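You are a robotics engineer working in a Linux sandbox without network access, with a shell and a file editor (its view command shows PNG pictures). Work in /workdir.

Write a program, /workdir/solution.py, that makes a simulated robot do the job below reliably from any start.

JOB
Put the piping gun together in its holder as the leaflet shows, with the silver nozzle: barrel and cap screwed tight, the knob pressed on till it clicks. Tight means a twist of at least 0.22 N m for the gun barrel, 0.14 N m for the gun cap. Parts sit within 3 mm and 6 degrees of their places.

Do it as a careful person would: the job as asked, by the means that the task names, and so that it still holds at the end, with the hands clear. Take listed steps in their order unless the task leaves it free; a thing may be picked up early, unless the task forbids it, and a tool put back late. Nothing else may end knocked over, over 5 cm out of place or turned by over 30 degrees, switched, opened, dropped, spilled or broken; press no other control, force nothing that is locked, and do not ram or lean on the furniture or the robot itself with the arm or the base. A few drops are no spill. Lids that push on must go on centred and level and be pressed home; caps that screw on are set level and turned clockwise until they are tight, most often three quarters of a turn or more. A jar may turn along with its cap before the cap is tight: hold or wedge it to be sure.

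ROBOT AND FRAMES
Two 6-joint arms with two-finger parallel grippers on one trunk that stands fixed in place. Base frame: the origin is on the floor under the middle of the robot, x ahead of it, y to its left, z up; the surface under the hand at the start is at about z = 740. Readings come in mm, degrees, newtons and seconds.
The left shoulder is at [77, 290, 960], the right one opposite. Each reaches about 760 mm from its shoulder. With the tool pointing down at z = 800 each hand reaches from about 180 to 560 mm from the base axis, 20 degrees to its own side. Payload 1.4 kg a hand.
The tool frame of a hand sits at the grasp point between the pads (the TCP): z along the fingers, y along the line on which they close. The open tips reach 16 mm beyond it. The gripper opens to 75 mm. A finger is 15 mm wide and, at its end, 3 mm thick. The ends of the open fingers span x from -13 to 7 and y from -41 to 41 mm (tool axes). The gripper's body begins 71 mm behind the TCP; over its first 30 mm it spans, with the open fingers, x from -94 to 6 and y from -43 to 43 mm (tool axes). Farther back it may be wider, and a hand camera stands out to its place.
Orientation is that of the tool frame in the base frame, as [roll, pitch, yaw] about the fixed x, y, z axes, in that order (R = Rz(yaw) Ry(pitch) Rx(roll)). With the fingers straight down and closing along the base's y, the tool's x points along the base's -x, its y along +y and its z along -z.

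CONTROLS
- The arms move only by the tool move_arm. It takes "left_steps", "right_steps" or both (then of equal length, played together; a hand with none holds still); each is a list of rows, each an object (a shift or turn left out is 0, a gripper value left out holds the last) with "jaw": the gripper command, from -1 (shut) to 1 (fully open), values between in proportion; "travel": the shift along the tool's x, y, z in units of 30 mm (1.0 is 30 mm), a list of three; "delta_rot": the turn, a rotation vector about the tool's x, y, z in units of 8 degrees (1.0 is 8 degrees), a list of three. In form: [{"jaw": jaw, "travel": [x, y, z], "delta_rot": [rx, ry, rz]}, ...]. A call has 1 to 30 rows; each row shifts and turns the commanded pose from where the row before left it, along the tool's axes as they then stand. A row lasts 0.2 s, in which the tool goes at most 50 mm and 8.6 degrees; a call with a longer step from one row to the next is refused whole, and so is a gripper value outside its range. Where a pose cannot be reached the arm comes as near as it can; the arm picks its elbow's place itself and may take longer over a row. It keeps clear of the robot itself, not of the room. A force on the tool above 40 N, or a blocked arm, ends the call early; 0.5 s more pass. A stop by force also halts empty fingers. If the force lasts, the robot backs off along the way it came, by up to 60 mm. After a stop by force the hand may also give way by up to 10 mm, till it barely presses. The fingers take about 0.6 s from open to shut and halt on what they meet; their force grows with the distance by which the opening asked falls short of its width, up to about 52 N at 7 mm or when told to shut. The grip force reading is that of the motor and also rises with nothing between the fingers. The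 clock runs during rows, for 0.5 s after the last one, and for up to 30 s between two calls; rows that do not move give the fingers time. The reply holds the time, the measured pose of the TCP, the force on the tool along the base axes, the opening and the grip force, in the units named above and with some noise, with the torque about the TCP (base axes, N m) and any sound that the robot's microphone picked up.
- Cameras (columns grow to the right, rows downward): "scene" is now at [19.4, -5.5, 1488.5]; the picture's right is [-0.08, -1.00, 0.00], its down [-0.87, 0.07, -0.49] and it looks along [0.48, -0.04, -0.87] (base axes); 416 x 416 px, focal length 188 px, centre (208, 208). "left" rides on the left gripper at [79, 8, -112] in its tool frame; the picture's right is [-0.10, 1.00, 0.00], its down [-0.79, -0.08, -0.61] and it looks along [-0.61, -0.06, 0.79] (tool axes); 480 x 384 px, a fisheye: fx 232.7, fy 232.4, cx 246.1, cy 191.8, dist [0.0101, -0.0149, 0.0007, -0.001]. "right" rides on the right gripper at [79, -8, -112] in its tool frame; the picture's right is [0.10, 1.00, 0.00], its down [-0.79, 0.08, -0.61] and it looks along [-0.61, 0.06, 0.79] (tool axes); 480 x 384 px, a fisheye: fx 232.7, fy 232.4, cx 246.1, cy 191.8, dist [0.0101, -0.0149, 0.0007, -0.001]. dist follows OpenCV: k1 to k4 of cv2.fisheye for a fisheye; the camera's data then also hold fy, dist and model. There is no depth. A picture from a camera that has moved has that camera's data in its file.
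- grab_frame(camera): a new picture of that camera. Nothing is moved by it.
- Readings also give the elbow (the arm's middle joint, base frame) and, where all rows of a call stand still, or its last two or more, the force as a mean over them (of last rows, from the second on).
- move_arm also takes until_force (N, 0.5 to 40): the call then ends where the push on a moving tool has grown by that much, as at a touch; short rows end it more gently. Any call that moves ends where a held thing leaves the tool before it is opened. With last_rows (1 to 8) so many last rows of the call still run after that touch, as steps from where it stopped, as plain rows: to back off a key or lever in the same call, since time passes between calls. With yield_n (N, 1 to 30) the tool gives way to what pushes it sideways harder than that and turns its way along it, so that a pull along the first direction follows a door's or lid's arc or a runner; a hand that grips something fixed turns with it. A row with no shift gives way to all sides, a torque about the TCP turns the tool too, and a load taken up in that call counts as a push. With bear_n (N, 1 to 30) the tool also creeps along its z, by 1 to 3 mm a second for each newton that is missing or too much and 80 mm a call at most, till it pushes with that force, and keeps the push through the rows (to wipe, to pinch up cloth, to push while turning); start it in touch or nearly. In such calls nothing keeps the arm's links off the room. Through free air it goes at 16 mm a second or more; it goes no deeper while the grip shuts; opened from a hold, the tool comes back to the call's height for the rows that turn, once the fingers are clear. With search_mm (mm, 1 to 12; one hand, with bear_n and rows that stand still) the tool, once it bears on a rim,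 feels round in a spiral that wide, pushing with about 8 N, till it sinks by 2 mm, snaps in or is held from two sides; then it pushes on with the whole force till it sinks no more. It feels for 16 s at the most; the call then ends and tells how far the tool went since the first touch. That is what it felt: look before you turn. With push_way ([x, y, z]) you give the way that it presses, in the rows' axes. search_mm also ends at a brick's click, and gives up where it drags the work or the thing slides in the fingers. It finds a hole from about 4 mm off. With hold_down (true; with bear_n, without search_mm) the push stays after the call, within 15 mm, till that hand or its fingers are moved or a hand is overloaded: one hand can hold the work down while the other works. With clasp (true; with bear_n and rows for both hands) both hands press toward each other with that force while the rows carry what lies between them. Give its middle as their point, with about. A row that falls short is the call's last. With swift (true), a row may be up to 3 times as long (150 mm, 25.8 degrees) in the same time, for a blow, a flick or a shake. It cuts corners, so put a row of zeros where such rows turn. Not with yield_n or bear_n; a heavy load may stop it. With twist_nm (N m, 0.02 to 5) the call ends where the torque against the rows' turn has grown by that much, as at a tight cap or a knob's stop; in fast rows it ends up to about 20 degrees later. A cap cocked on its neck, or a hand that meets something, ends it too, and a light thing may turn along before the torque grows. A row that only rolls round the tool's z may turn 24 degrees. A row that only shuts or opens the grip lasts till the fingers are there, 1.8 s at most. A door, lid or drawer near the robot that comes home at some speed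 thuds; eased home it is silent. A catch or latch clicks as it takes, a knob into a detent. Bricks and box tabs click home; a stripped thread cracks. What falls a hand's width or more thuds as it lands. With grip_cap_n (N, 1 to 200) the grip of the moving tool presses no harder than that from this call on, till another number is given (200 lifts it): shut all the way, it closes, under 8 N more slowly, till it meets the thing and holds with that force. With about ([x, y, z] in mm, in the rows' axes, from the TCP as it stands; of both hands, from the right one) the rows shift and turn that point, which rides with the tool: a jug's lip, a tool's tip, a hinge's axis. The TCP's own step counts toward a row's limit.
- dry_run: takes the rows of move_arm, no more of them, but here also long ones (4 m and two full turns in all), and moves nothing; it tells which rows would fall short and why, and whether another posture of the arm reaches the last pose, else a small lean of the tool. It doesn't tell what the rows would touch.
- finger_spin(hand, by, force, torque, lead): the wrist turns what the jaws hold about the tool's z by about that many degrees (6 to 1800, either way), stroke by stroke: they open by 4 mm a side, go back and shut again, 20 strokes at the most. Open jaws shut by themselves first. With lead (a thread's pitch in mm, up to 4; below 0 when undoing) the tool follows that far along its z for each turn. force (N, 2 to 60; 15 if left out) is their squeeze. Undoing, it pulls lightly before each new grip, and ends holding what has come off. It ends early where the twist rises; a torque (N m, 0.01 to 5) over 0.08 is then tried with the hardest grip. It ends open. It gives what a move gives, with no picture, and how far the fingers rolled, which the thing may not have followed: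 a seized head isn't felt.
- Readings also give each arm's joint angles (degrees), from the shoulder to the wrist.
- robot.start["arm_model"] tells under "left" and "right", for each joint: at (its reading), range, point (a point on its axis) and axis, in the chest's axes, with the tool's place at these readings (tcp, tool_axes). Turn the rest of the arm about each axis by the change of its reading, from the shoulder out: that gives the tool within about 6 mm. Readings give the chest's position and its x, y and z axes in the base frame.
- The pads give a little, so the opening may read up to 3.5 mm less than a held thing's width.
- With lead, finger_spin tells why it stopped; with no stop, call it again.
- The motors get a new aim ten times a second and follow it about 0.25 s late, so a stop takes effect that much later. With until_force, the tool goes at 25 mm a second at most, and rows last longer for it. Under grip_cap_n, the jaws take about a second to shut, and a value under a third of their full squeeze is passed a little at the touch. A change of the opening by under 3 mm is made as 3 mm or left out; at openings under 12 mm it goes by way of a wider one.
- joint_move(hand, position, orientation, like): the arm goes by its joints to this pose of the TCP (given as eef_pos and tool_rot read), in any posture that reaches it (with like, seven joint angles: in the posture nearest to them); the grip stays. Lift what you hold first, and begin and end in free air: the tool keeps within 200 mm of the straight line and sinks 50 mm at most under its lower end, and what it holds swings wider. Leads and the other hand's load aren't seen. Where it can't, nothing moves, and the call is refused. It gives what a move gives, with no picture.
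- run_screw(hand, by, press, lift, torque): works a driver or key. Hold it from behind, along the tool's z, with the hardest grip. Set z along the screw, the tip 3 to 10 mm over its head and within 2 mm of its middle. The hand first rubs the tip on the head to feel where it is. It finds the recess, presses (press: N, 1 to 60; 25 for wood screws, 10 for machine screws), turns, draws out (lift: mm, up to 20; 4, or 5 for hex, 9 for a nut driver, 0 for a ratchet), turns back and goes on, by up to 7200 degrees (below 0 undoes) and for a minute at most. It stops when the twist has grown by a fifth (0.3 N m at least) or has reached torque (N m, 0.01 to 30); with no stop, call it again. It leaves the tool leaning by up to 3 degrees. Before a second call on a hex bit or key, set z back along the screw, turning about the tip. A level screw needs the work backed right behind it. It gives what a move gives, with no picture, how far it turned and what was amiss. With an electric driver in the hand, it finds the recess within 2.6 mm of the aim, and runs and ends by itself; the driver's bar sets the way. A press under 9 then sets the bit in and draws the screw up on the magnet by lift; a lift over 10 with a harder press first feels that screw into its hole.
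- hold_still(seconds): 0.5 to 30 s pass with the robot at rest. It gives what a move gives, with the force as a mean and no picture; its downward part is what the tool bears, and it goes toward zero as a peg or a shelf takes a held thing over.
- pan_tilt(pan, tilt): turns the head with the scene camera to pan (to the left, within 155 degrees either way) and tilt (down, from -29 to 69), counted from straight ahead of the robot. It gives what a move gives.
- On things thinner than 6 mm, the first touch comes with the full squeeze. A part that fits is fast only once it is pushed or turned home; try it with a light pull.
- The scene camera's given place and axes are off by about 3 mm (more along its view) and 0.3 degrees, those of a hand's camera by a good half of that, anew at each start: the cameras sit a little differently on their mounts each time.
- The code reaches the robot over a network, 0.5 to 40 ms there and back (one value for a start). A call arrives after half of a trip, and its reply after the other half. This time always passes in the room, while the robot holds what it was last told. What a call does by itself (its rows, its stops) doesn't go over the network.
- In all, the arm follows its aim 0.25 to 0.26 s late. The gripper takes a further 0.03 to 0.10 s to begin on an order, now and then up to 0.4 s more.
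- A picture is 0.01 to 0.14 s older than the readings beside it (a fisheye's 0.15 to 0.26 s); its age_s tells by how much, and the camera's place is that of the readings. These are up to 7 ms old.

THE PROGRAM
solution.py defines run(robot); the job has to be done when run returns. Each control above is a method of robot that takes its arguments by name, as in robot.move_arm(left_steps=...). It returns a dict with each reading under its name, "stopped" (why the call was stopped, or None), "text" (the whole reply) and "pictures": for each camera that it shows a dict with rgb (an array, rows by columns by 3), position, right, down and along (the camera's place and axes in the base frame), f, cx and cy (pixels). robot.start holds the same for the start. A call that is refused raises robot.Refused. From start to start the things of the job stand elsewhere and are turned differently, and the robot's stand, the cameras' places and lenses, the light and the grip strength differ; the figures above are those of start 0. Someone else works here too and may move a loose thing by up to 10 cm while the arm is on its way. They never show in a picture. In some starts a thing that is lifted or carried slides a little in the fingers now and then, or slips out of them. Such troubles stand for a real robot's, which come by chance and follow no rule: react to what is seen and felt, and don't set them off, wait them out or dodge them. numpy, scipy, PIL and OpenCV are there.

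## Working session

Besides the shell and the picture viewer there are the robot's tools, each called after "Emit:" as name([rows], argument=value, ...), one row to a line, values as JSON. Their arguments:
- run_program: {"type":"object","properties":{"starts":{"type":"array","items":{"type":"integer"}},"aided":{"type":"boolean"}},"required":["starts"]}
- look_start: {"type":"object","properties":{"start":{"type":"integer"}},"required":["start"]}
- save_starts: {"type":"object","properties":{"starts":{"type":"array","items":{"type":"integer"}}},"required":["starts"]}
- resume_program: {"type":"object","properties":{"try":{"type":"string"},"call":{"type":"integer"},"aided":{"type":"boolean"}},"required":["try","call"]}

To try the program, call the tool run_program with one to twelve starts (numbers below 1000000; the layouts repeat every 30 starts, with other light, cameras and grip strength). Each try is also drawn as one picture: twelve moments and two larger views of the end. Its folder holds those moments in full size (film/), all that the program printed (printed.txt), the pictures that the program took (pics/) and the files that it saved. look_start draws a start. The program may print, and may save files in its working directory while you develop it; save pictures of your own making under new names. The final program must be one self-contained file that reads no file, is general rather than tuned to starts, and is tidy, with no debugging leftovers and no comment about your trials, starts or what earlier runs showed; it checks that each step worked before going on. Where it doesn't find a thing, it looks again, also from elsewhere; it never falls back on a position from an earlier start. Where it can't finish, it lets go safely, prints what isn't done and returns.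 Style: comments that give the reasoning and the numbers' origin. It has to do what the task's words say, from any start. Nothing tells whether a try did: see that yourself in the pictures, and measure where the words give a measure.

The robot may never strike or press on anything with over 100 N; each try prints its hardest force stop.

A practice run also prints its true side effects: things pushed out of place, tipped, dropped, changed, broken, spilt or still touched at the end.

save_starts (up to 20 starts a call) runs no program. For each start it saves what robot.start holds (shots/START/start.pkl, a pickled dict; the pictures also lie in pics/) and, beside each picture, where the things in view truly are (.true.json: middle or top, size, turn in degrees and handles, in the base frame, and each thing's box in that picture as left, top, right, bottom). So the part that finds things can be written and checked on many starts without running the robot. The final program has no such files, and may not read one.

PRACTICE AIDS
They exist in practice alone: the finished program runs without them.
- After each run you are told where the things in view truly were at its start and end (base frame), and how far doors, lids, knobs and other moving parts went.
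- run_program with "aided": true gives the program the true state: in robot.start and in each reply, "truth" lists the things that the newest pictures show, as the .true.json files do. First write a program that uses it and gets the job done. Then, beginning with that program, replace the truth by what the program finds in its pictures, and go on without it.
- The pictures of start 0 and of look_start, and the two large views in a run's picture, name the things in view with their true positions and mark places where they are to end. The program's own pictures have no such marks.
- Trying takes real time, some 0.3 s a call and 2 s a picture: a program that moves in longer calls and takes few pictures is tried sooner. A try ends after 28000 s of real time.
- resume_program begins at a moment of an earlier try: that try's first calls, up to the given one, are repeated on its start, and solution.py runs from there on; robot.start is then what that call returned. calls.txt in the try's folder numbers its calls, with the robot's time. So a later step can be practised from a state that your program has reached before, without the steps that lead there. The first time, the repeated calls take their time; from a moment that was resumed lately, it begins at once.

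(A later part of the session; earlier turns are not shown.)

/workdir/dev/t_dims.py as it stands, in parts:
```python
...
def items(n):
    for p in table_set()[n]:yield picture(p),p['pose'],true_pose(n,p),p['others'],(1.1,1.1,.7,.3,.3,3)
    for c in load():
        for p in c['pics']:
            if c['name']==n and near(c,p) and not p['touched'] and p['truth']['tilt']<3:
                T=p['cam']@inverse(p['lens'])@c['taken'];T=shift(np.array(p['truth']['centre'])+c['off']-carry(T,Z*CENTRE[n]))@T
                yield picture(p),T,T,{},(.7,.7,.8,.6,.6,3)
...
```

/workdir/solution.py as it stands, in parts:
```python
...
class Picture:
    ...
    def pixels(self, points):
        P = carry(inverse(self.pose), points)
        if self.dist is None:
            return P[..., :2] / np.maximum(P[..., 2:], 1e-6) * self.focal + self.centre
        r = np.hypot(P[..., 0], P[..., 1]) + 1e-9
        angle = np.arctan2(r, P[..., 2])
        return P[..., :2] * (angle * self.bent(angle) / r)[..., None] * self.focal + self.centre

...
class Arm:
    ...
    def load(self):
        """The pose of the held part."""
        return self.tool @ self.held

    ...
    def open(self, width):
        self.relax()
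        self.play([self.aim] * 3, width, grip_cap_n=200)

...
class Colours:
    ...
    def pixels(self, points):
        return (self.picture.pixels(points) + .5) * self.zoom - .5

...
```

Emit:
run_program(starts=[398,399,400,401,402,403,404,405,406])

```text
start 398: the program ran to its end; ended at 859 s after 646 calls; force stops 0; side effects: none; picture: runs/062_start398/film.png
truly, at the start (base frame, mm): gun collar middle [445.0, -259.0, 752.0], turned 130.0 degrees; round nozzle middle [287.0, 34.0, 757.0], turned 157.0 degrees; gun plunger middle [352.0, -321.0, 807.0], turned 87.0 degrees; dose sleeve middle [476.0, -331.0, 751.0], turned -121.0 degrees; gun barrel middle [529.0, -64.0, 760.0], turned -120.0 degrees; gun cap middle [245.0, -160.0, 749.0], turned 40.0 degrees; gun knob middle [365.0, -234.0, 752.0], turned 94.0 degrees; star nozzle middle [375.0, 54.0, 762.0], turned -90.0 degrees; nozzle block middle [375.0, 90.0, 750.0], turned -90.0 degrees
truly, at the end (base frame, mm): gun collar middle [385.0, -100.0, 802.0], turned -152.0 degrees; round nozzle middle [384.0, -100.0, 778.0], turned 133.0 degrees; gun plunger middle [385.0, -100.0, 865.0], turned 116.0 degrees; dose sleeve middle [385.0, -101.0, 902.0], turned -81.0 degrees; gun barrel middle [385.0, -100.0, 840.0], turned -77.0 degrees; gun cap middle [385.0, -100.0, 882.0], turned -10.0 degrees; gun knob middle [385.0, -100.0, 935.0], turned 115.0 degrees; thumb nut middle [280.0, 535.0, 748.0], turned -90.0 degrees; thumb nut middle [280.0, 475.0, 748.0], turned -90.0 degrees; mill crank middle [290.0, 390.0, 749.0], turned 0.0 degrees; long shaft roller middle [403.0, 432.0, 770.0], turned 16.0 degrees; roller rest middle [445.0, 455.0, 747.0], turned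 -90.0 degrees; short shaft roller middle [487.0, 455.0, 770.0], turned 1.0 degrees; flour drawer middle [315.0, 820.0, 761.0], turned -90.0 degrees
The collar is in place.
The nozzle is in place.
The barrel is in place.
The plunger is in place.
The cap is in place.
The sleeve is in place.
The knob is in place.
The piping gun is put together.

start 399: the program ran to its end; ended at 915 s after 690 calls; force stops 0; side effects: none; picture: runs/062_start399/film.png
truly, at the start (base frame, mm): gun collar middle [326.0, 135.0, 752.0], turned -37.0 degrees; round nozzle middle [478.0, 406.0, 757.0], turned -23.0 degrees; gun plunger middle [591.0, 44.0, 807.0], turned -58.0 degrees; dose sleeve middle [279.0, -107.0, 751.0], turned 172.0 degrees; gun barrel middle [349.0, 249.0, 760.0], turned -102.0 degrees; gun cap middle [519.0, -56.0, 749.0], turned 168.0 degrees; gun knob middle [282.0, -25.0, 752.0], turned -149.0 degrees; star nozzle middle [425.0, 204.0, 762.0], turned -90.0 degrees; nozzle block middle [425.0, 240.0, 750.0], turned -90.0 degrees; mill crank middle [340.0, 540.0, 749.0], turned 0.0 degrees; long shaft roller middle [453.0, 582.0, 770.0], turned 16.0 degrees; thumb nut middle [330.0, 625.0, 748.0], turned -90.0 degrees; roller rest middle [495.0, 605.0, 747.0], turned -90.0 degrees
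truly, at the end (base frame, mm): gun collar middle [435.0, 50.0, 802.0], turned -32.0 degrees; dose sleeve middle [435.0, 50.0, 902.0], turned -167.0 degrees; gun barrel middle [435.0, 50.0, 840.0], turned 118.0 degrees; gun cap middle [435.0, 50.0, 882.0], turned -174.0 degrees; gun knob middle [435.0, 51.0, 935.0], turned -127.0 degrees; mill crank middle [340.0, 540.0, 749.0], turned 0.0 degrees; thumb nut middle [330.0, 625.0, 748.0], turned -90.0 degrees; thumb nut middle [330.0, 685.0, 748.0], turned -90.0 degrees; long shaft roller middle [453.0, 582.0, 770.0], turned 16.0 degrees; roller rest middle [495.0, 605.0, 747.0], turned -90.0 degrees; nozzle block middle [425.0, 240.0, 750.0], turned -90.0 degrees; short shaft roller middle [537.0, 605.0, 770.0], turned 1.0 degrees; star nozzle middle [425.0, 204.0, 762.0], turned -90.0 degrees
The collar is in place.
The nozzle is in place.
The barrel is in place.
The plunger is in place.
The cap is in place.
The sleeve is in place.
The knob is in place.
The piping gun is put together.

start 400: the program ran to its end; ended at 867 s after 636 calls; force stops 0; side effects: none; picture: runs/062_start400/film.png
truly, at the start (base frame, mm): gun collar middle [302.0, -204.0, 752.0], turned -85.0 degrees; round nozzle middle [264.0, 28.0, 757.0], turned 122.0 degrees; gun plunger middle [350.0, -108.0, 807.0], turned -93.0 degrees; dose sleeve middle [500.0, -109.0, 751.0], turned -106.0 degrees; gun barrel middle [535.0, 138.0, 760.0], turned 64.0 degrees; gun cap middle [593.0, 15.0, 749.0], turned 126.0 degrees; gun knob middle [568.0, -193.0, 752.0], turned 169.0 degrees; mill crank middle [340.0, 440.0, 749.0], turned 0.0 degrees; thumb nut middle [330.0, 525.0, 748.0], turned -90.0 degrees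; long shaft roller middle [453.0, 482.0, 770.0], turned 16.0 degrees; thumb nut middle [330.0, 585.0, 748.0], turned -90.0 degrees; roller rest middle [495.0, 505.0, 747.0], turned -90.0 degrees; short shaft roller middle [537.0, 505.0, 770.0], turned 1.0 degrees; nozzle block middle [425.0, 140.0, 750.0], turned -90.0 degrees; star nozzle middle [425.0, 104.0, 762.0], turned -90.0 degrees
truly, at the end (base frame, mm): gun collar middle [435.0, -50.0, 802.0], turned -92.0 degrees; gun plunger middle [434.0, -50.0, 865.0], turned -93.0 degrees; gun barrel middle [435.0, -50.0, 840.0], turned 129.0 degrees; gun cap middle [435.0, -50.0, 882.0], turned 76.0 degrees; gun knob middle [434.0, -50.0, 935.0], turned -160.0 degrees; thumb nut middle [330.0, 525.0, 748.0], turned -90.0 degrees; thumb nut middle [330.0, 585.0, 748.0], turned -90.0 degrees; mill crank middle [340.0, 440.0, 749.0], turned 0.0 degrees; long shaft roller middle [453.0, 482.0, 770.0], turned 16.0 degrees; roller rest middle [495.0, 505.0, 747.0], turned -90.0 degrees; short shaft roller middle [537.0, 505.0, 770.0], turned 1.0 degrees
The collar is in place.
The nozzle is in place.
The barrel is in place.
The plunger is in place.
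The cap is in place.
The sleeve is in place.
The knob is in place.
The piping gun is put together.

start 401: the program ran to its end; ended at 850 s after 634 calls; force stops 0; side effects: none; picture: runs/062_start401/film.png
truly, at the start (base frame, mm): gun collar middle [331.0, 44.0, 752.0], turned 161.0 degrees; round nozzle middle [515.0, 209.0, 757.0], turned 72.0 degrees; gun plunger middle [310.0, -246.0, 807.0], turned 75.0 degrees; dose sleeve middle [469.0, -241.0, 751.0], turned 70.0 degrees; gun barrel middle [552.0, -47.0, 760.0], turned 85.0 degrees; gun cap middle [620.0, -240.0, 749.0], turned 33.0 degrees; gun knob middle [308.0, -80.0, 752.0], turned 116.0 degrees; star nozzle middle [425.0, 154.0, 762.0], turned -90.0 degrees; nozzle block middle [425.0, 190.0, 750.0], turned -90.0 degrees
truly, at the end (base frame, mm): gun collar middle [435.0, 0.0, 802.0], turned 148.0 degrees; gun plunger middle [435.0, 1.0, 865.0], turned 103.0 degrees; dose sleeve middle [435.0, 0.0, 902.0], turned 99.0 degrees; gun barrel middle [435.0, 0.0, 840.0], turned 57.0 degrees; gun cap middle [435.0, 0.0, 882.0], turned 52.0 degrees; gun knob middle [435.0, 1.0, 935.0], turned 106.0 degrees; mill crank middle [340.0, 490.0, 749.0], turned 0.0 degrees; thumb nut middle [330.0, 575.0, 748.0], turned -90.0 degrees; thumb nut middle [330.0, 635.0, 748.0], turned -90.0 degrees; long shaft roller middle [453.0, 532.0, 770.0], turned 16.0 degrees; roller rest middle [495.0, 555.0, 747.0], turned -90.0 degrees; short shaft roller middle [537.0, 555.0, 770.0], turned 1.0 degrees; nozzle block middle [425.0, 190.0, 750.0], turned -90.0 degrees
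The collar is in place.
The nozzle is in place.
The barrel is in place.
The plunger is in place.
The cap is in place.
The sleeve is in place.
The knob is in place.
The piping gun is put together.

start 402: the program ran to its end; ended at 861 s after 657 calls; force stops 0; side effects: none; picture: runs/062_start402/film.png
truly, at the start (base frame, mm): gun collar middle [298.0, 280.0, 752.0], turned -179.0 degrees; round nozzle middle [523.0, 332.0, 757.0], turned 36.0 degrees; gun plunger middle [315.0, -278.0, 807.0], turned -164.0 degrees; dose sleeve middle [484.0, -53.0, 751.0], turned -48.0 degrees; gun barrel middle [302.0, 60.0, 760.0], turned 152.0 degrees; gun cap middle [564.0, 89.0, 749.0], turned 85.0 degrees; gun knob middle [384.0, -219.0, 752.0], turned 55.0 degrees; star nozzle middle [425.0, 204.0, 762.0], turned -90.0 degrees; nozzle block middle [425.0, 240.0, 750.0], turned -90.0 degrees
truly, at the end (base frame, mm): gun collar middle [435.0, 50.0, 802.0], turned 148.0 degrees; dose sleeve middle [435.0, 51.0, 902.0], turned -28.0 degrees; gun barrel middle [435.0, 50.0, 840.0], turned -144.0 degrees; gun cap middle [435.0, 50.0, 882.0], turned 64.0 degrees; gun knob middle [435.0, 51.0, 935.0], turned 94.0 degrees; mill crank middle [340.0, 540.0, 749.0], turned 0.0 degrees; thumb nut middle [330.0, 625.0, 748.0], turned -90.0 degrees; thumb nut middle [330.0, 685.0, 748.0], turned -90.0 degrees; long shaft roller middle [453.0, 582.0, 770.0], turned 16.0 degrees; roller rest middle [495.0, 605.0, 747.0], turned -90.0 degrees; short shaft roller middle [537.0, 605.0, 770.0], turned 1.0 degrees; nozzle block middle [425.0, 240.0, 750.0], turned -90.0 degrees; star nozzle middle [425.0, 204.0, 762.0], turned -90.0 degrees
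The collar is in place.
The nozzle is in place.
The barrel is in place.
The plunger is in place.
The cap is in place.
The sleeve is in place.
The knob is in place.
The piping gun is put together.

start 403: the program ran to its end; ended at 847 s after 659 calls; force stops 0; side effects: none; picture: runs/062_start403/film.png
truly, at the start (base frame, mm): gun collar middle [344.0, 32.0, 752.0], turned -52.0 degrees; round nozzle middle [398.0, -136.0, 757.0], turned 73.0 degrees; gun plunger middle [562.0, -162.0, 807.0], turned 94.0 degrees; dose sleeve middle [357.0, -320.0, 751.0], turned -156.0 degrees; gun barrel middle [606.0, -42.0, 760.0], turned 115.0 degrees; gun cap middle [361.0, -225.0, 749.0], turned -83.0 degrees; gun knob middle [514.0, -367.0, 752.0], turned -158.0 degrees; star nozzle middle [475.0, 54.0, 762.0], turned -90.0 degrees; nozzle block middle [475.0, 90.0, 750.0], turned -90.0 degrees; mill crank middle [390.0, 390.0, 749.0], turned 0.0 degrees
truly, at the end (base frame, mm): gun collar middle [485.0, -100.0, 802.0], turned -92.0 degrees; round nozzle middle [486.0, -100.0, 778.0], turned 71.0 degrees; gun plunger middle [485.0, -100.0, 865.0], turned 102.0 degrees; dose sleeve middle [485.0, -100.0, 902.0], turned -125.0 degrees; gun barrel middle [485.0, -100.0, 840.0], turned -121.0 degrees; gun cap middle [485.0, -100.0, 882.0], turned -65.0 degrees; gun knob middle [485.0, -100.0, 935.0], turned -117.0 degrees; thumb nut middle [380.0, 535.0, 748.0], turned -90.0 degrees; mill crank middle [390.0, 390.0, 749.0], turned 0.0 degrees; long shaft roller middle [503.0, 432.0, 770.0], turned 16.0 degrees; roller rest middle [545.0, 455.0, 747.0], turned -90.0 degrees; short shaft roller middle [587.0, 455.0, 770.0], turned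 1.0 degrees; flour drawer middle [415.0, 820.0, 761.0], turned -90.0 degrees
The collar is in place.
The nozzle is in place.
The barrel is in place.
The plunger is in place.
The cap is in place.
The sleeve is in place.
The knob is in place.
The piping gun is put together.

start 404: the program ran to its end; ended at 985 s after 766 calls; force stops 0; side effects: none; picture: runs/062_start404/film.png
truly, at the start (base frame, mm): gun collar middle [530.0, 132.0, 752.0], turned 42.0 degrees; round nozzle middle [282.0, 131.0, 757.0], turned -57.0 degrees; gun plunger middle [435.0, -183.0, 807.0], turned 116.0 degrees; dose sleeve middle [386.0, -16.0, 751.0], turned 99.0 degrees; gun barrel middle [260.0, 242.0, 760.0], turned 146.0 degrees; gun cap middle [518.0, 6.0, 749.0], turned 82.0 degrees; gun knob middle [310.0, -145.0, 752.0], turned -140.0 degrees; star nozzle middle [425.0, 254.0, 762.0], turned -90.0 degrees; nozzle block middle [425.0, 290.0, 750.0], turned -90.0 degrees
truly, at the end (base frame, mm): gun collar middle [435.0, 100.0, 802.0], turned 88.0 degrees; dose sleeve middle [436.0, 101.0, 902.0], turned 105.0 degrees; gun barrel middle [435.0, 100.0, 840.0], turned 60.0 degrees; gun cap middle [435.0, 100.0, 882.0], turned 61.0 degrees; gun knob middle [435.0, 101.0, 935.0], turned -108.0 degrees; mill crank middle [340.0, 590.0, 749.0], turned 0.0 degrees; thumb nut middle [330.0, 675.0, 748.0], turned -90.0 degrees; long shaft roller middle [453.0, 632.0, 770.0], turned 16.0 degrees; thumb nut middle [330.0, 735.0, 748.0], turned -90.0 degrees; nozzle block middle [425.0, 290.0, 750.0], turned -90.0 degrees; star nozzle middle [425.0, 254.0, 762.0], turned -90.0 degrees; roller rest middle [495.0, 655.0, 747.0], turned -90.0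 degrees; short shaft roller middle [537.0, 655.0, 770.0], turned 1.0 degrees
The collar is in place.
The nozzle is in place.
Trouble: stopped in row 6 (left hand): the held thing left the tool; the commanded pose is now the measured one.
The barrel is in place.
The plunger is in place.
The cap is in place.
The sleeve is in place.
The knob is in place.
The piping gun is put together.

start 405: the program ran to its end; ended at 882 s after 656 calls; force stops 0; side effects: none; picture: runs/062_start405/film.png
truly, at the start (base frame, mm): gun collar middle [551.0, 130.0, 752.0], turned -82.0 degrees; round nozzle middle [265.0, 169.0, 757.0], turned 120.0 degrees; gun plunger middle [310.0, -233.0, 807.0], turned 127.0 degrees; dose sleeve middle [406.0, -80.0, 751.0], turned -153.0 degrees; gun barrel middle [302.0, 1.0, 760.0], turned 103.0 degrees; gun cap middle [420.0, -166.0, 749.0], turned -13.0 degrees; gun knob middle [574.0, 49.0, 752.0], turned -155.0 degrees; mill crank middle [340.0, 490.0, 749.0], turned 0.0 degrees; thumb nut middle [330.0, 575.0, 748.0], turned -90.0 degrees; thumb nut middle [330.0, 635.0, 748.0], turned -90.0 degrees; long shaft roller middle [453.0, 532.0, 770.0], turned 16.0 degrees; roller rest middle [495.0, 555.0, 747.0], turned -90.0 degrees; short shaft roller middle [537.0, 555.0, 770.0], turned 1.0 degrees; star nozzle middle [425.0, 154.0, 762.0], turned -90.0 degrees; nozzle block middle [425.0, 190.0, 750.0], turned -90.0 degrees
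truly, at the end (base frame, mm): gun collar middle [435.0, 0.0, 802.0], turned -92.0 degrees; dose sleeve middle [435.0, 0.0, 902.0], turned -172.0 degrees; gun barrel middle [435.0, 0.0, 840.0], turned -154.0 degrees; gun cap middle [435.0, 0.0, 882.0], turned 6.0 degrees; gun knob middle [434.0, 0.0, 935.0], turned -174.0 degrees; thumb nut middle [330.0, 575.0, 748.0], turned -90.0 degrees; mill crank middle [340.0, 490.0, 749.0], turned 0.0 degrees; thumb nut middle [330.0, 635.0, 748.0], turned -90.0 degrees; long shaft roller middle [453.0, 532.0, 770.0], turned 16.0 degrees; roller rest middle [495.0, 555.0, 747.0], turned -90.0 degrees; short shaft roller middle [537.0, 555.0, 770.0], turned 1.0 degrees
Trouble: the collar is no longer there.
The collar is in place.
The nozzle is in place.
The barrel is in place.
The plunger is in place.
The cap is in place.
The sleeve is in place.
The knob is in place.
The piping gun is put together.

start 406: the program ran to its end; ended at 852 s after 643 calls; force stops 0; side effects: none; picture: runs/062_start406/film.png
truly, at the start (base frame, mm): gun collar middle [571.0, 221.0, 752.0], turned -131.0 degrees; round nozzle middle [382.0, 175.0, 757.0], turned -63.0 degrees; gun plunger middle [663.0, 114.0, 807.0], turned 175.0 degrees; dose sleeve middle [461.0, -185.0, 751.0], turned -73.0 degrees; gun barrel middle [599.0, 382.0, 760.0], turned -143.0 degrees; gun cap middle [516.0, -58.0, 749.0], turned 26.0 degrees; gun knob middle [300.0, -84.0, 752.0], turned -160.0 degrees; mill crank middle [390.0, 590.0, 749.0], turned 0.0 degrees; thumb nut middle [380.0, 675.0, 748.0], turned -90.0 degrees; thumb nut middle [380.0, 735.0, 748.0], turned -90.0 degrees; long shaft roller middle [503.0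, 632.0, 770.0], turned 16.0 degrees; star nozzle middle [475.0, 254.0, 762.0], turned -90.0 degrees; nozzle block middle [475.0, 290.0, 750.0], turned -90.0 degrees
truly, at the end (base frame, mm): gun collar middle [485.0, 100.0, 802.0], turned -91.0 degrees; dose sleeve middle [485.0, 101.0, 902.0], turned -32.0 degrees; gun barrel middle [485.0, 100.0, 840.0], turned 72.0 degrees; gun cap middle [485.0, 100.0, 882.0], turned 39.0 degrees; gun knob middle [484.0, 101.0, 935.0], turned -129.0 degrees; mill crank middle [390.0, 590.0, 749.0], turned 0.0 degrees; thumb nut middle [380.0, 675.0, 748.0], turned -90.0 degrees; thumb nut middle [380.0, 735.0, 748.0], turned -90.0 degrees; long shaft roller middle [503.0, 632.0, 770.0], turned 16.0 degrees; nozzle block middle [475.0, 290.0, 750.0], turned -90.0 degrees; star nozzle middle [475.0, 254.0, 762.0], turned -90.0 degrees; roller rest middle [545.0, 655.0, 747.0], turned -90.0 degrees; short shaft roller middle [587.0, 655.0, 770.0], turned 1.0 degrees
The collar is in place.
The nozzle is in place.
The barrel is in place.
The plunger is in place.
The cap is in place.
The sleeve is in place.
The knob is in place.
The piping gun is put together.
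```

Emit:
run_program(starts=[407,408,409,410,411,412,413,414,415])

```text
start 407: the program ran to its end; ended at 887 s after 649 calls; force stops 0; side effects: none; picture: runs/063_start407/film.png
truly, at the start (base frame, mm): gun collar middle [304.0, -31.0, 752.0], turned -68.0 degrees; round nozzle middle [334.0, -176.0, 757.0], turned 57.0 degrees; gun plunger middle [387.0, 42.0, 807.0], turned 100.0 degrees; dose sleeve middle [644.0, -176.0, 751.0], turned -103.0 degrees; gun barrel middle [607.0, 133.0, 760.0], turned 139.0 degrees; gun cap middle [587.0, 38.0, 749.0], turned 152.0 degrees; gun knob middle [389.0, -58.0, 752.0], turned -124.0 degrees; star nozzle middle [475.0, 104.0, 762.0], turned -90.0 degrees; nozzle block middle [475.0, 140.0, 750.0], turned -90.0 degrees; mill crank middle [390.0, 440.0, 749.0], turned 0.0 degrees
truly, at the end (base frame, mm): gun collar middle [485.0, -50.0, 802.0], turned -92.0 degrees; gun plunger middle [485.0, -50.0, 865.0], turned 89.0 degrees; gun barrel middle [485.0, -50.0, 840.0], turned 57.0 degrees; gun cap middle [485.0, -50.0, 882.0], turned 129.0 degrees; gun knob middle [485.0, -50.0, 935.0], turned -132.0 degrees; thumb nut middle [380.0, 525.0, 748.0], turned -90.0 degrees; thumb nut middle [380.0, 585.0, 748.0], turned -90.0 degrees; mill crank middle [390.0, 440.0, 749.0], turned 0.0 degrees; long shaft roller middle [503.0, 482.0, 770.0], turned 16.0 degrees; roller rest middle [545.0, 505.0, 747.0], turned -90.0 degrees; short shaft roller middle [587.0, 505.0, 770.0], turned 1.0 degrees
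The collar is in place.
The nozzle is in place.
The barrel is in place.
The plunger is in place.
Trouble: the cap is no longer there.
The cap is in place.
The sleeve is in place.
The knob is in place.
The piping gun is put together.

start 408: the program ran to its end; ended at 861 s after 646 calls; force stops 0; side effects: none; picture: runs/063_start408/film.png
truly, at the start (base frame, mm): gun collar middle [234.0, 246.0, 752.0], turned -124.0 degrees; round nozzle middle [391.0, -50.0, 757.0], turned -122.0 degrees; gun plunger middle [542.0, 196.0, 807.0], turned 133.0 degrees; dose sleeve middle [428.0, -193.0, 751.0], turned -7.0 degrees; gun barrel middle [509.0, 23.0, 760.0], turned -117.0 degrees; gun cap middle [458.0, 230.0, 749.0], turned -114.0 degrees; gun knob middle [266.0, 158.0, 752.0], turned 150.0 degrees; star nozzle middle [375.0, 254.0, 762.0], turned -90.0 degrees; nozzle block middle [375.0, 290.0, 750.0], turned -90.0 degrees; mill crank middle [290.0, 590.0, 749.0], turned 0.0 degrees
truly, at the end (base frame, mm): gun collar middle [385.0, 100.0, 802.0], turned -92.0 degrees; dose sleeve middle [385.0, 100.0, 902.0], turned 70.0 degrees; gun barrel middle [385.0, 100.0, 840.0], turned 112.0 degrees; gun cap middle [385.0, 100.0, 882.0], turned -104.0 degrees; gun knob middle [385.0, 100.0, 935.0], turned -173.0 degrees; mill crank middle [290.0, 590.0, 749.0], turned 0.0 degrees; thumb nut middle [280.0, 675.0, 748.0], turned -90.0 degrees; long shaft roller middle [403.0, 632.0, 770.0], turned 16.0 degrees; thumb nut middle [280.0, 735.0, 748.0], turned -90.0 degrees; nozzle block middle [375.0, 290.0, 750.0], turned -90.0 degrees; star nozzle middle [375.0, 254.0, 762.0], turned -90.0 degrees; roller rest middle [445.0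, 655.0, 747.0], turned -90.0 degrees; short shaft roller middle [487.0, 655.0, 770.0], turned 1.0 degrees
The collar is in place.
The nozzle is in place.
The barrel is in place.
The plunger is in place.
The cap is in place.
Trouble: the sleeve is no longer there.
The sleeve is in place.
The knob is in place.
The piping gun is put together.

start 409: the program ran to its end; ended at 900 s after 648 calls; force stops 0; side effects: none; picture: runs/063_start409/film.png
truly, at the start (base frame, mm): gun collar middle [297.0, 162.0, 752.0], turned -144.0 degrees; round nozzle middle [383.0, 240.0, 757.0], turned 153.0 degrees; gun plunger middle [462.0, -153.0, 807.0], turned -19.0 degrees; dose sleeve middle [525.0, -46.0, 751.0], turned 72.0 degrees; gun barrel middle [550.0, -161.0, 760.0], turned 129.0 degrees; gun cap middle [507.0, 48.0, 749.0], turned 98.0 degrees; gun knob middle [279.0, -114.0, 752.0], turned 17.0 degrees; star nozzle middle [425.0, 104.0, 762.0], turned -90.0 degrees; nozzle block middle [425.0, 140.0, 750.0], turned -90.0 degrees
truly, at the end (base frame, mm): gun collar middle [435.0, -50.0, 802.0], turned -152.0 degrees; dose sleeve middle [435.0, -50.0, 902.0], turned 62.0 degrees; gun barrel middle [435.0, -50.0, 840.0], turned -145.0 degrees; gun cap middle [435.0, -50.0, 882.0], turned 126.0 degrees; gun knob middle [435.0, -51.0, 935.0], turned 21.0 degrees; thumb nut middle [330.0, 525.0, 748.0], turned -90.0 degrees; thumb nut middle [330.0, 585.0, 748.0], turned -90.0 degrees; mill crank middle [340.0, 440.0, 749.0], turned 0.0 degrees; long shaft roller middle [453.0, 482.0, 770.0], turned 16.0 degrees; roller rest middle [495.0, 505.0, 747.0], turned -90.0 degrees; short shaft roller middle [537.0, 505.0, 770.0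], turned 1.0 degrees
The collar is in place.
The nozzle is in place.
The barrel is in place.
The plunger is in place.
The cap is in place.
The sleeve is in place.
Trouble: the knob is no longer there.
The knob is in place.
The piping gun is put together.

start 410: the program ran to its end; ended at 900 s after 655 calls; force stops 0; side effects: none; picture: runs/063_start410/film.png
truly, at the start (base frame, mm): gun collar middle [505.0, -72.0, 752.0], turned -76.0 degrees; round nozzle middle [375.0, -151.0, 757.0], turned 163.0 degrees; gun plunger middle [554.0, 8.0, 807.0], turned 157.0 degrees; dose sleeve middle [220.0, -321.0, 751.0], turned -158.0 degrees; gun barrel middle [242.0, -157.0, 760.0], turned 81.0 degrees; gun cap middle [365.0, -271.0, 749.0], turned 15.0 degrees; gun knob middle [299.0, -52.0, 752.0], turned 10.0 degrees; star nozzle middle [375.0, 104.0, 762.0], turned -90.0 degrees; nozzle block middle [375.0, 140.0, 750.0], turned -90.0 degrees
truly, at the end (base frame, mm): gun collar middle [385.0, -50.0, 802.0], turned -92.0 degrees; gun plunger middle [384.0, -50.0, 865.0], turned 158.0 degrees; dose sleeve middle [385.0, -49.0, 902.0], turned 143.0 degrees; gun barrel middle [385.0, -50.0, 840.0], turned -152.0 degrees; gun cap middle [385.0, -50.0, 882.0], turned 45.0 degrees; gun knob middle [384.0, -50.0, 935.0], turned 2.0 degrees; thumb nut middle [280.0, 525.0, 748.0], turned -90.0 degrees; thumb nut middle [280.0, 585.0, 748.0], turned -90.0 degrees; mill crank middle [290.0, 440.0, 749.0], turned 0.0 degrees; long shaft roller middle [403.0, 482.0, 770.0], turned 16.0 degrees; roller rest middle [445.0, 505.0, 747.0], turned -90.0 degrees; short shaft roller middle [487.0, 505.0, 770.0], turned 1.0 degrees;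 flour drawer middle [315.0, 870.0, 761.0], turned -90.0 degrees
The collar is in place.
The nozzle is in place.
The barrel is in place.
The plunger is in place.
The cap is in place.
The sleeve is in place.
The knob is in place.
The piping gun is put together.

start 411: the program ran to its end; ended at 873 s after 662 calls; force stops 0; side effects: none; picture: runs/063_start411/film.png
truly, at the start (base frame, mm): gun collar middle [622.0, 167.0, 752.0], turned 36.0 degrees; round nozzle middle [487.0, -204.0, 757.0], turned -123.0 degrees; gun plunger middle [520.0, -101.0, 807.0], turned 21.0 degrees; dose sleeve middle [402.0, -189.0, 751.0], turned -59.0 degrees; gun barrel middle [510.0, -1.0, 760.0], turned -87.0 degrees; gun cap middle [274.0, -120.0, 749.0], turned 177.0 degrees; gun knob middle [346.0, -253.0, 752.0], turned -67.0 degrees; star nozzle middle [425.0, 54.0, 762.0], turned -90.0 degrees; nozzle block middle [425.0, 90.0, 750.0], turned -90.0 degrees; mill crank middle [340.0, 390.0, 749.0], turned 0.0 degrees; leaflet middle [696.0, -211.0, 873.0], turned -94.0 degrees
truly, at the end (base frame, mm): gun collar middle [435.0, -100.0, 802.0], turned -32.0 degrees; round nozzle middle [435.0, -100.0, 778.0], turned -108.0 degrees; gun plunger middle [436.0, -100.0, 865.0], turned 3.0 degrees; dose sleeve middle [435.0, -100.0, 902.0], turned -59.0 degrees; gun barrel middle [435.0, -100.0, 840.0], turned 103.0 degrees; gun cap middle [435.0, -100.0, 882.0], turned 150.0 degrees; gun knob middle [436.0, -100.0, 935.0], turned -48.0 degrees; thumb nut middle [330.0, 535.0, 748.0], turned -90.0 degrees; thumb nut middle [330.0, 475.0, 748.0], turned -90.0 degrees; mill crank middle [340.0, 390.0, 749.0], turned 0.0 degrees; long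 shaft roller middle [453.0, 432.0, 770.0], turned 16.0 degrees; roller rest middle [495.0, 455.0, 747.0], turned -90.0 degrees; short shaft roller middle [537.0, 455.0, 770.0], turned 1.0 degrees; flour drawer middle [365.0, 820.0, 761.0], turned -90.0 degrees
Trouble: the collar is no longer there.
The collar is in place.
The nozzle is in place.
The barrel is in place.
The plunger is in place.
The cap is in place.
The sleeve is in place.
The knob is in place.
The piping gun is put together.

start 412: the program ran to its end; ended at 866 s after 658 calls; force stops 0; side effects: none; picture: runs/063_start412/film.png
truly, at the start (base frame, mm): gun collar middle [265.0, 150.0, 752.0], turned -64.0 degrees; round nozzle middle [270.0, 10.0, 757.0], turned 61.0 degrees; gun plunger middle [357.0, -265.0, 807.0], turned -148.0 degrees; dose sleeve middle [449.0, -205.0, 751.0], turned -29.0 degrees; gun barrel middle [489.0, -72.0, 760.0], turned -36.0 degrees; gun cap middle [346.0, -158.0, 749.0], turned -117.0 degrees; gun knob middle [302.0, -90.0, 752.0], turned 89.0 degrees; star nozzle middle [375.0, 154.0, 762.0], turned -90.0 degrees; nozzle block middle [375.0, 190.0, 750.0], turned -90.0 degrees; leaflet middle [695.0, 101.0, 873.0], turned -83.0 degrees
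truly, at the end (base frame, mm): gun collar middle [385.0, 0.0, 802.0], turned -32.0 degrees; round nozzle middle [385.0, 0.0, 778.0], turned 78.0 degrees; gun plunger middle [384.0, 0.0, 865.0], turned -119.0 degrees; dose sleeve middle [385.0, -1.0, 902.0], turned 0.0 degrees; gun barrel middle [385.0, 0.0, 840.0], turned -164.0 degrees; gun cap middle [385.0, 0.0, 882.0], turned -79.0 degrees; gun knob middle [384.0, 0.0, 935.0], turned 77.0 degrees; mill crank middle [290.0, 490.0, 749.0], turned 0.0 degrees; thumb nut middle [280.0, 575.0, 748.0], turned -90.0 degrees; thumb nut middle [280.0, 635.0, 748.0], turned -90.0 degrees; long shaft roller middle [403.0, 532.0, 770.0], turned 16.0 degrees; roller rest middle [445.0, 555.0, 747.0], turned -90.0 degrees; short shaft roller middle [487.0, 555.0, 770.0], turned 1.0 degrees; nozzle block middle [375.0, 190.0, 750.0], turned -90.0 degrees; star nozzle middle [375.0, 154.0, 762.0], turned -90.0 degrees
The collar is in place.
The nozzle is in place.
The barrel is in place.
The plunger is in place.
The cap is in place.
The sleeve is in place.
The knob is in place.
The piping gun is put together.

start 413: the program ran to its end; ended at 843 s after 646 calls; force stops 0; side effects: none; picture: runs/063_start413/film.png
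truly, at the start (base frame, mm): gun collar middle [426.0, 278.0, 752.0], turned 133.0 degrees; round nozzle middle [552.0, 174.0, 757.0], turned 78.0 degrees; gun plunger middle [424.0, -160.0, 807.0], turned 80.0 degrees; dose sleeve middle [503.0, -123.0, 751.0], turned -47.0 degrees; gun barrel middle [481.0, -28.0, 760.0], turned -109.0 degrees; gun cap middle [242.0, -118.0, 749.0], turned -50.0 degrees; gun knob middle [397.0, -218.0, 752.0], turned -77.0 degrees; star nozzle middle [375.0, 104.0, 762.0], turned -90.0 degrees; nozzle block middle [375.0, 140.0, 750.0], turned -90.0 degrees; mill crank middle [290.0, 440.0, 749.0], turned 0.0 degrees; leaflet middle [716.0, -166.0, 873.0], turned -92.0 degrees
truly, at the end (base frame, mm): gun collar middle [385.0, -50.0, 802.0], turned 88.0 degrees; round nozzle middle [385.0, -51.0, 778.0], turned 45.0 degrees; gun plunger middle [385.0, -49.0, 865.0], turned 98.0 degrees; dose sleeve middle [386.0, -49.0, 902.0], turned -29.0 degrees; gun barrel middle [385.0, -50.0, 840.0], turned 136.0 degrees; gun cap middle [385.0, -50.0, 882.0], turned -81.0 degrees; gun knob middle [385.0, -49.0, 935.0], turned -58.0 degrees; thumb nut middle [280.0, 525.0, 748.0], turned -90.0 degrees; thumb nut middle [280.0, 585.0, 748.0], turned -90.0 degrees; mill crank middle [290.0, 440.0, 749.0], turned 0.0 degrees; long shaft roller middle [403.0, 482.0, 770.0], turned 16.0 degrees; roller rest middle [445.0, 505.0, 747.0], turned -90.0 degrees; short shaft roller middle [487.0, 505.0, 770.0], turned 1.0 degrees; flour drawer middle [315.0, 870.0, 761.0], turned -90.0 degrees
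The collar is in place.
The nozzle is in place.
The barrel is in place.
The plunger is in place.
The cap is in place.
The sleeve is in place.
The knob is in place.
The piping gun is put together.

start 414: the program ran to its end; ended at 886 s after 648 calls; force stops 0; side effects: none; picture: runs/063_start414/film.png
truly, at the start (base frame, mm): gun collar middle [350.0, 237.0, 752.0], turned -153.0 degrees; round nozzle middle [583.0, 286.0, 757.0], turned 93.0 degrees; gun plunger middle [362.0, -112.0, 807.0], turned 99.0 degrees; dose sleeve middle [487.0, -20.0, 751.0], turned 136.0 degrees; gun barrel middle [372.0, 5.0, 760.0], turned 131.0 degrees; gun cap middle [582.0, 134.0, 749.0], turned -127.0 degrees; gun knob middle [572.0, -76.0, 752.0], turned -161.0 degrees; mill crank middle [390.0, 590.0, 749.0], turned 0.0 degrees; thumb nut middle [380.0, 675.0, 748.0], turned -90.0 degrees; thumb nut middle [380.0, 735.0, 748.0], turned -90.0 degrees; long shaft roller middle [503.0, 632.0, 770.0], turned 16.0 degrees; nozzle block middle [475.0, 290.0, 750.0], turned -90.0 degrees; star nozzle middle [475.0, 254.0, 762.0], turned -90.0 degrees; roller rest middle [545.0, 655.0, 747.0], turned -90.0 degrees; short shaft roller middle [587.0, 655.0, 770.0], turned 1.0 degrees
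truly, at the end (base frame, mm): gun collar middle [485.0, 100.0, 802.0], turned -152.0 degrees; dose sleeve middle [485.0, 101.0, 902.0], turned 145.0 degrees; gun barrel middle [485.0, 100.0, 840.0], turned -142.0 degrees; gun cap middle [485.0, 100.0, 882.0], turned -127.0 degrees; gun knob middle [484.0, 100.0, 935.0], turned -131.0 degrees; mill crank middle [390.0, 590.0, 749.0], turned 0.0 degrees; thumb nut middle [380.0, 675.0, 748.0], turned -90.0 degrees; thumb nut middle [380.0, 735.0, 748.0], turned -90.0 degrees; long shaft roller middle [503.0, 632.0, 770.0], turned 16.0 degrees; nozzle block middle [475.0, 290.0, 750.0], turned -90.0 degrees; star nozzle middle [475.0, 254.0, 762.0], turned -90.0 degrees; roller rest middle [545.0, 655.0, 747.0], turned -90.0 degrees; short shaft roller middle [587.0, 655.0, 770.0], turned 1.0 degrees
The collar is in place.
The nozzle is in place.
The barrel is in place.
The plunger is in place.
The cap is in place.
The sleeve is in place.
The knob is in place.
The piping gun is put together.

start 415: the program ran to its end; ended at 864 s after 648 calls; force stops 0; side effects: none; picture: runs/063_start415/film.png
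truly, at the start (base frame, mm): gun collar middle [492.0, -56.0, 752.0], turned -140.0 degrees; round nozzle middle [474.0, 22.0, 757.0], turned -180.0 degrees; gun plunger middle [274.0, -47.0, 807.0], turned -46.0 degrees; dose sleeve middle [347.0, -83.0, 751.0], turned 46.0 degrees; gun barrel middle [494.0, 290.0, 760.0], turned 154.0 degrees; gun cap middle [475.0, -253.0, 749.0], turned 12.0 degrees; gun knob middle [203.0, -34.0, 752.0], turned -46.0 degrees; star nozzle middle [375.0, 154.0, 762.0], turned -90.0 degrees; nozzle block middle [375.0, 190.0, 750.0], turned -90.0 degrees; leaflet middle [686.0, -127.0, 873.0], turned -87.0 degrees
truly, at the end (base frame, mm): gun collar middle [385.0, 0.0, 802.0], turned -92.0 degrees; gun plunger middle [385.0, 0.0, 865.0], turned -56.0 degrees; dose sleeve middle [385.0, 0.0, 902.0], turned 46.0 degrees; gun barrel middle [385.0, 0.0, 840.0], turned 56.0 degrees; gun cap middle [385.0, 0.0, 882.0], turned 52.0 degrees; gun knob middle [385.0, 0.0, 935.0], turned -147.0 degrees; mill crank middle [290.0, 490.0, 749.0], turned 0.0 degrees; thumb nut middle [280.0, 575.0, 748.0], turned -90.0 degrees; thumb nut middle [280.0, 635.0, 748.0], turned -90.0 degrees; long shaft roller middle [403.0, 532.0, 770.0], turned 16.0 degrees; roller rest middle [445.0, 555.0, 747.0], turned -90.0 degrees; short shaft roller middle [487.0, 555.0, 770.0], turned 1.0 degrees; nozzle block middle [375.0, 190.0, 750.0], turned -90.0 degrees; star nozzle middle [375.0, 154.0, 762.0], turned -90.0 degrees
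The collar is in place.
The nozzle is in place.
The barrel is in place.
The plunger is in place.
The cap is in place.
The sleeve is in place.
The knob is in place.
The piping gun is put together.
```

```bash
cd /workdir && ls runs/063_start407/pics | head -12 && cat runs/063_start407/pics/$(ls runs/063_start407/pics | grep json | sed -n 3p) && cmp solution.py runs/063_start407/solution.py && echo same
cat > /tmp/sheet.py <<'E'
import sys,glob,json,os,re,numpy as np,cv2
sys.path.insert(0,'/workdir')
import solution as S
H={386:(435,-50),387:(435,-50),388:(385,-100),389:(385,100),390:(435,0),391:(385,50),392:(485,0),393:(385,50),394:(435,50),395:(385,50),396:(435,0),397:(385,-50),398:(385,-100),399:(435,50),400:(435,-50),401:(435,0),402:(435,50),403:(485,-100),404:(435,100),405:(435,0),406:(485,100),407:(485,-50),408:(385,100),409:(435,-50),410:(385,-50),411:(435,-100),412:(385,0),413:(385,-50),414:(485,100),415:(385,0)}
extra={393,405,411}
def crop(f,p,r,s):
    d=json.load(open(f[:-4]+'.json')); im=cv2.imread(f); d['rgb']=im
    u,v=S.Picture(d).pixels(np.array(p,float))
    c=cv2.resize(cv2.getRectSubPix(im,(2*r,2*r),(float(u),float(v))),(200,200),interpolation=cv2.INTER_CUBIC)
    cv2.putText(c,str(s),(3,14),0,.5,(0,255,255),1); return c
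A,B=[],[]
for s,xy in H.items():
    d=glob.glob(f'/workdir/runs/06[123]_start{s}')[0]
    fs=sorted(glob.glob(d+'/pics/*.png'),key=lambda f:int(os.path.basename(f).split('_')[0]))
    sc=[i for i,f in enumerate(fs) if 'scene' in f and not os.path.basename(f).startswith('000')]
    A.append(crop(fs[sc[3+(s in extra)]-1],(*xy,800),65,s))
    B.append(crop(fs[-1],(*xy,905),85,s))
for n,L in (('a',A),('b',B)):
    cv2.imwrite(f'/workdir/v/{n}.png',np.vstack([np.hstack(L[i:i+6]) for i in range(0,30,6)]))
E
python /tmp/sheet.py
```

```text
000_left.json
000_left.png
000_right.json
000_right.png
000_scene.json
000_scene.png
007_scene.json
007_scene.png
011_left.json
011_left.png
015_left.json
015_left.png
{"position": [20.8, -1.1, 1489.8], "right": [-0.0155, -0.9999, 0.0], "down": [-0.8645, 0.0134, -0.5025], "along": [0.5024, -0.0078, -0.8646], "f": 174.6, "cx": 208.0, "cy": 208.0, "age_s": 0.138}same
```

View /workdir/v/a.png

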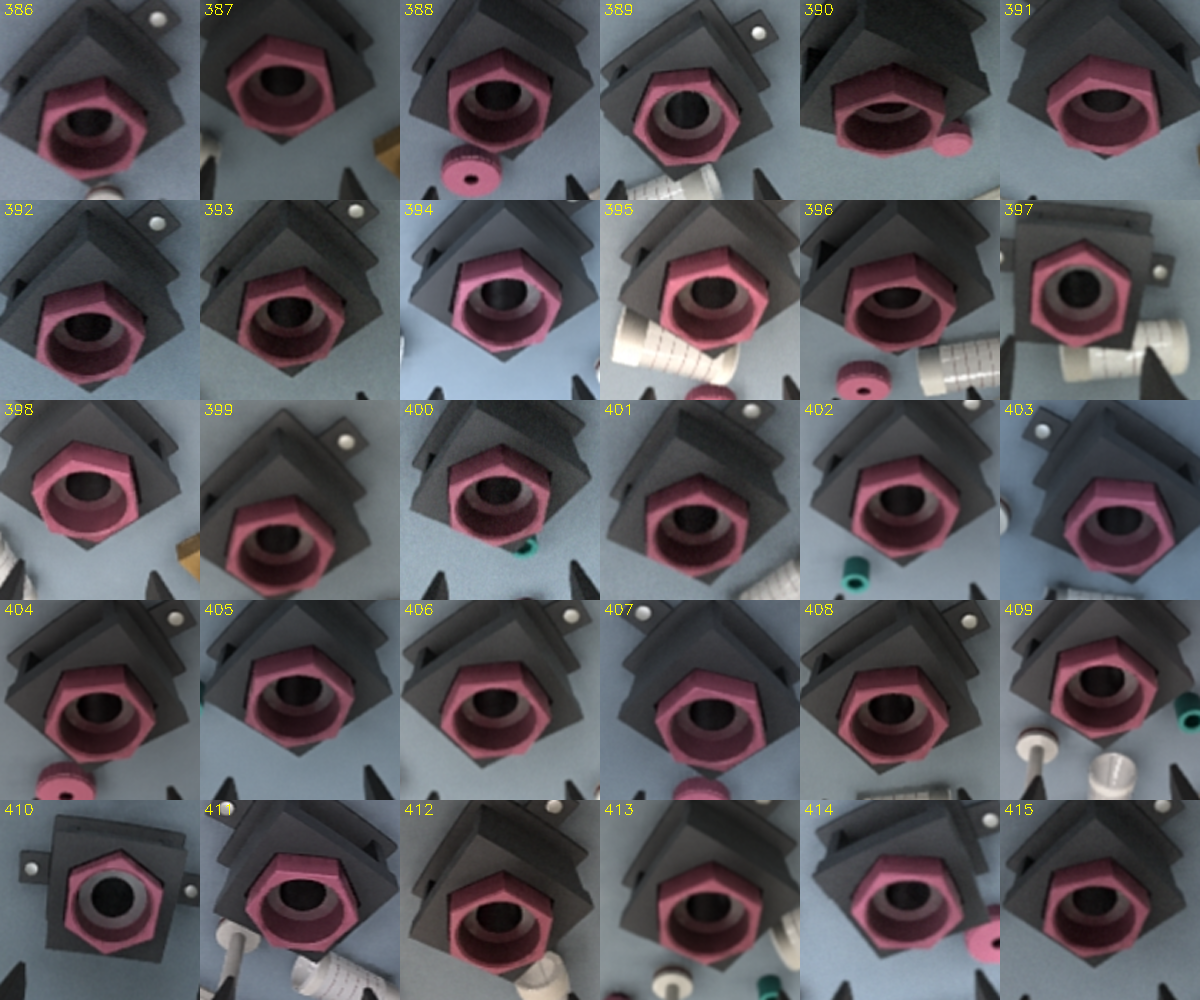

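View /workdir/v/b.png

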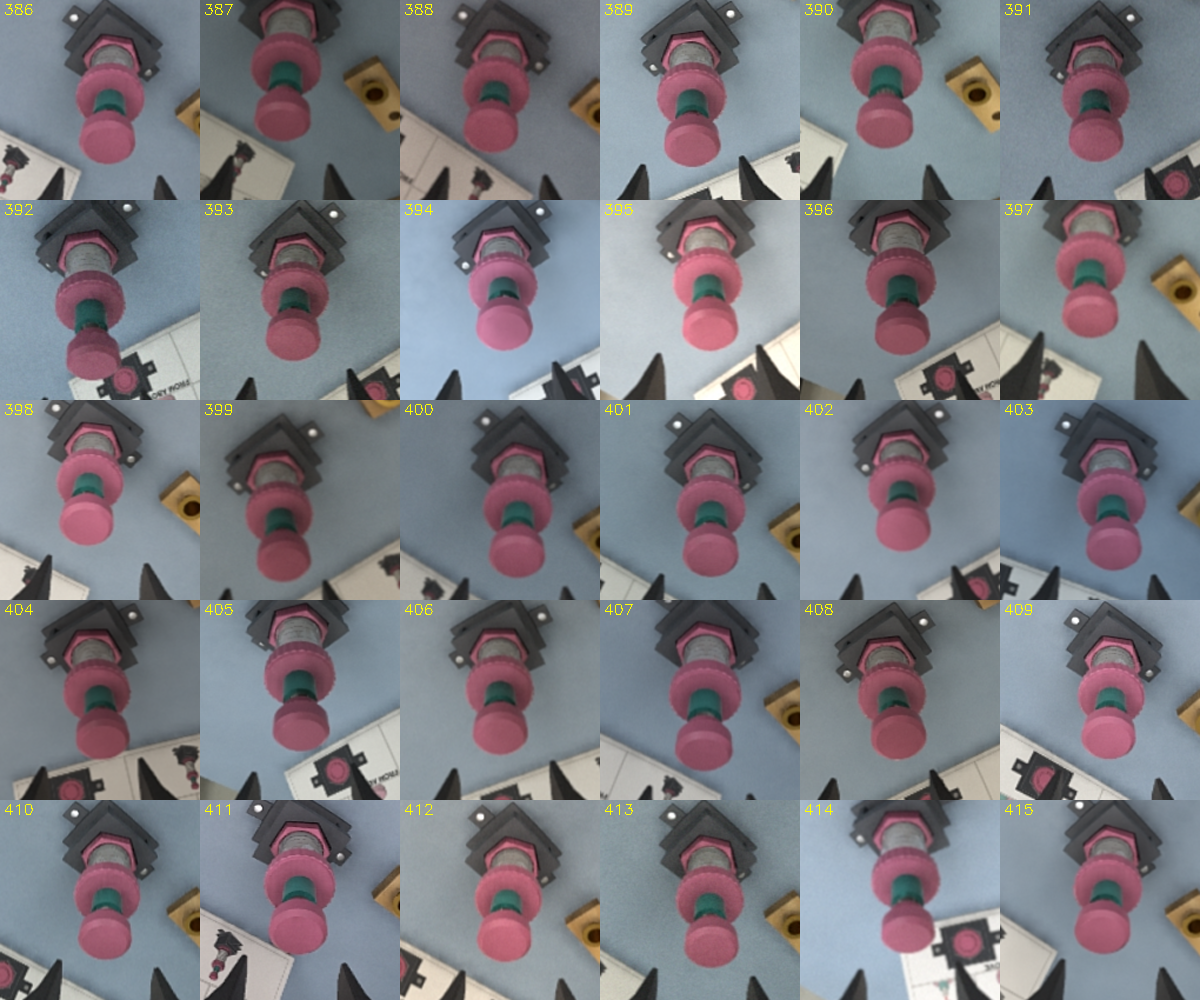

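```bash
cd /workdir && rm -f final_v1.py.txt && cmp solution.py runs/063_start415/solution.py && cmp solution.py runs/061_start386/solution.py && echo "unchanged since validation" && grep -h Trouble runs/06[123]_start*/printed.txt | cut -c1-80 | sort | uniq -c
```

```text
unchanged since validation
      1 Trouble: stopped in row 4 (left hand): the held thing left the tool; the command
      1 Trouble: stopped in row 6 (left hand): the held thing left the tool; the command
      1 Trouble: the barrel has to be taken anew.
      1 Trouble: the cap is no longer there.
      2 Trouble: the collar is no longer there.
      1 Trouble: the knob is no longer there.
      2 Trouble: the sleeve is no longer there.
```

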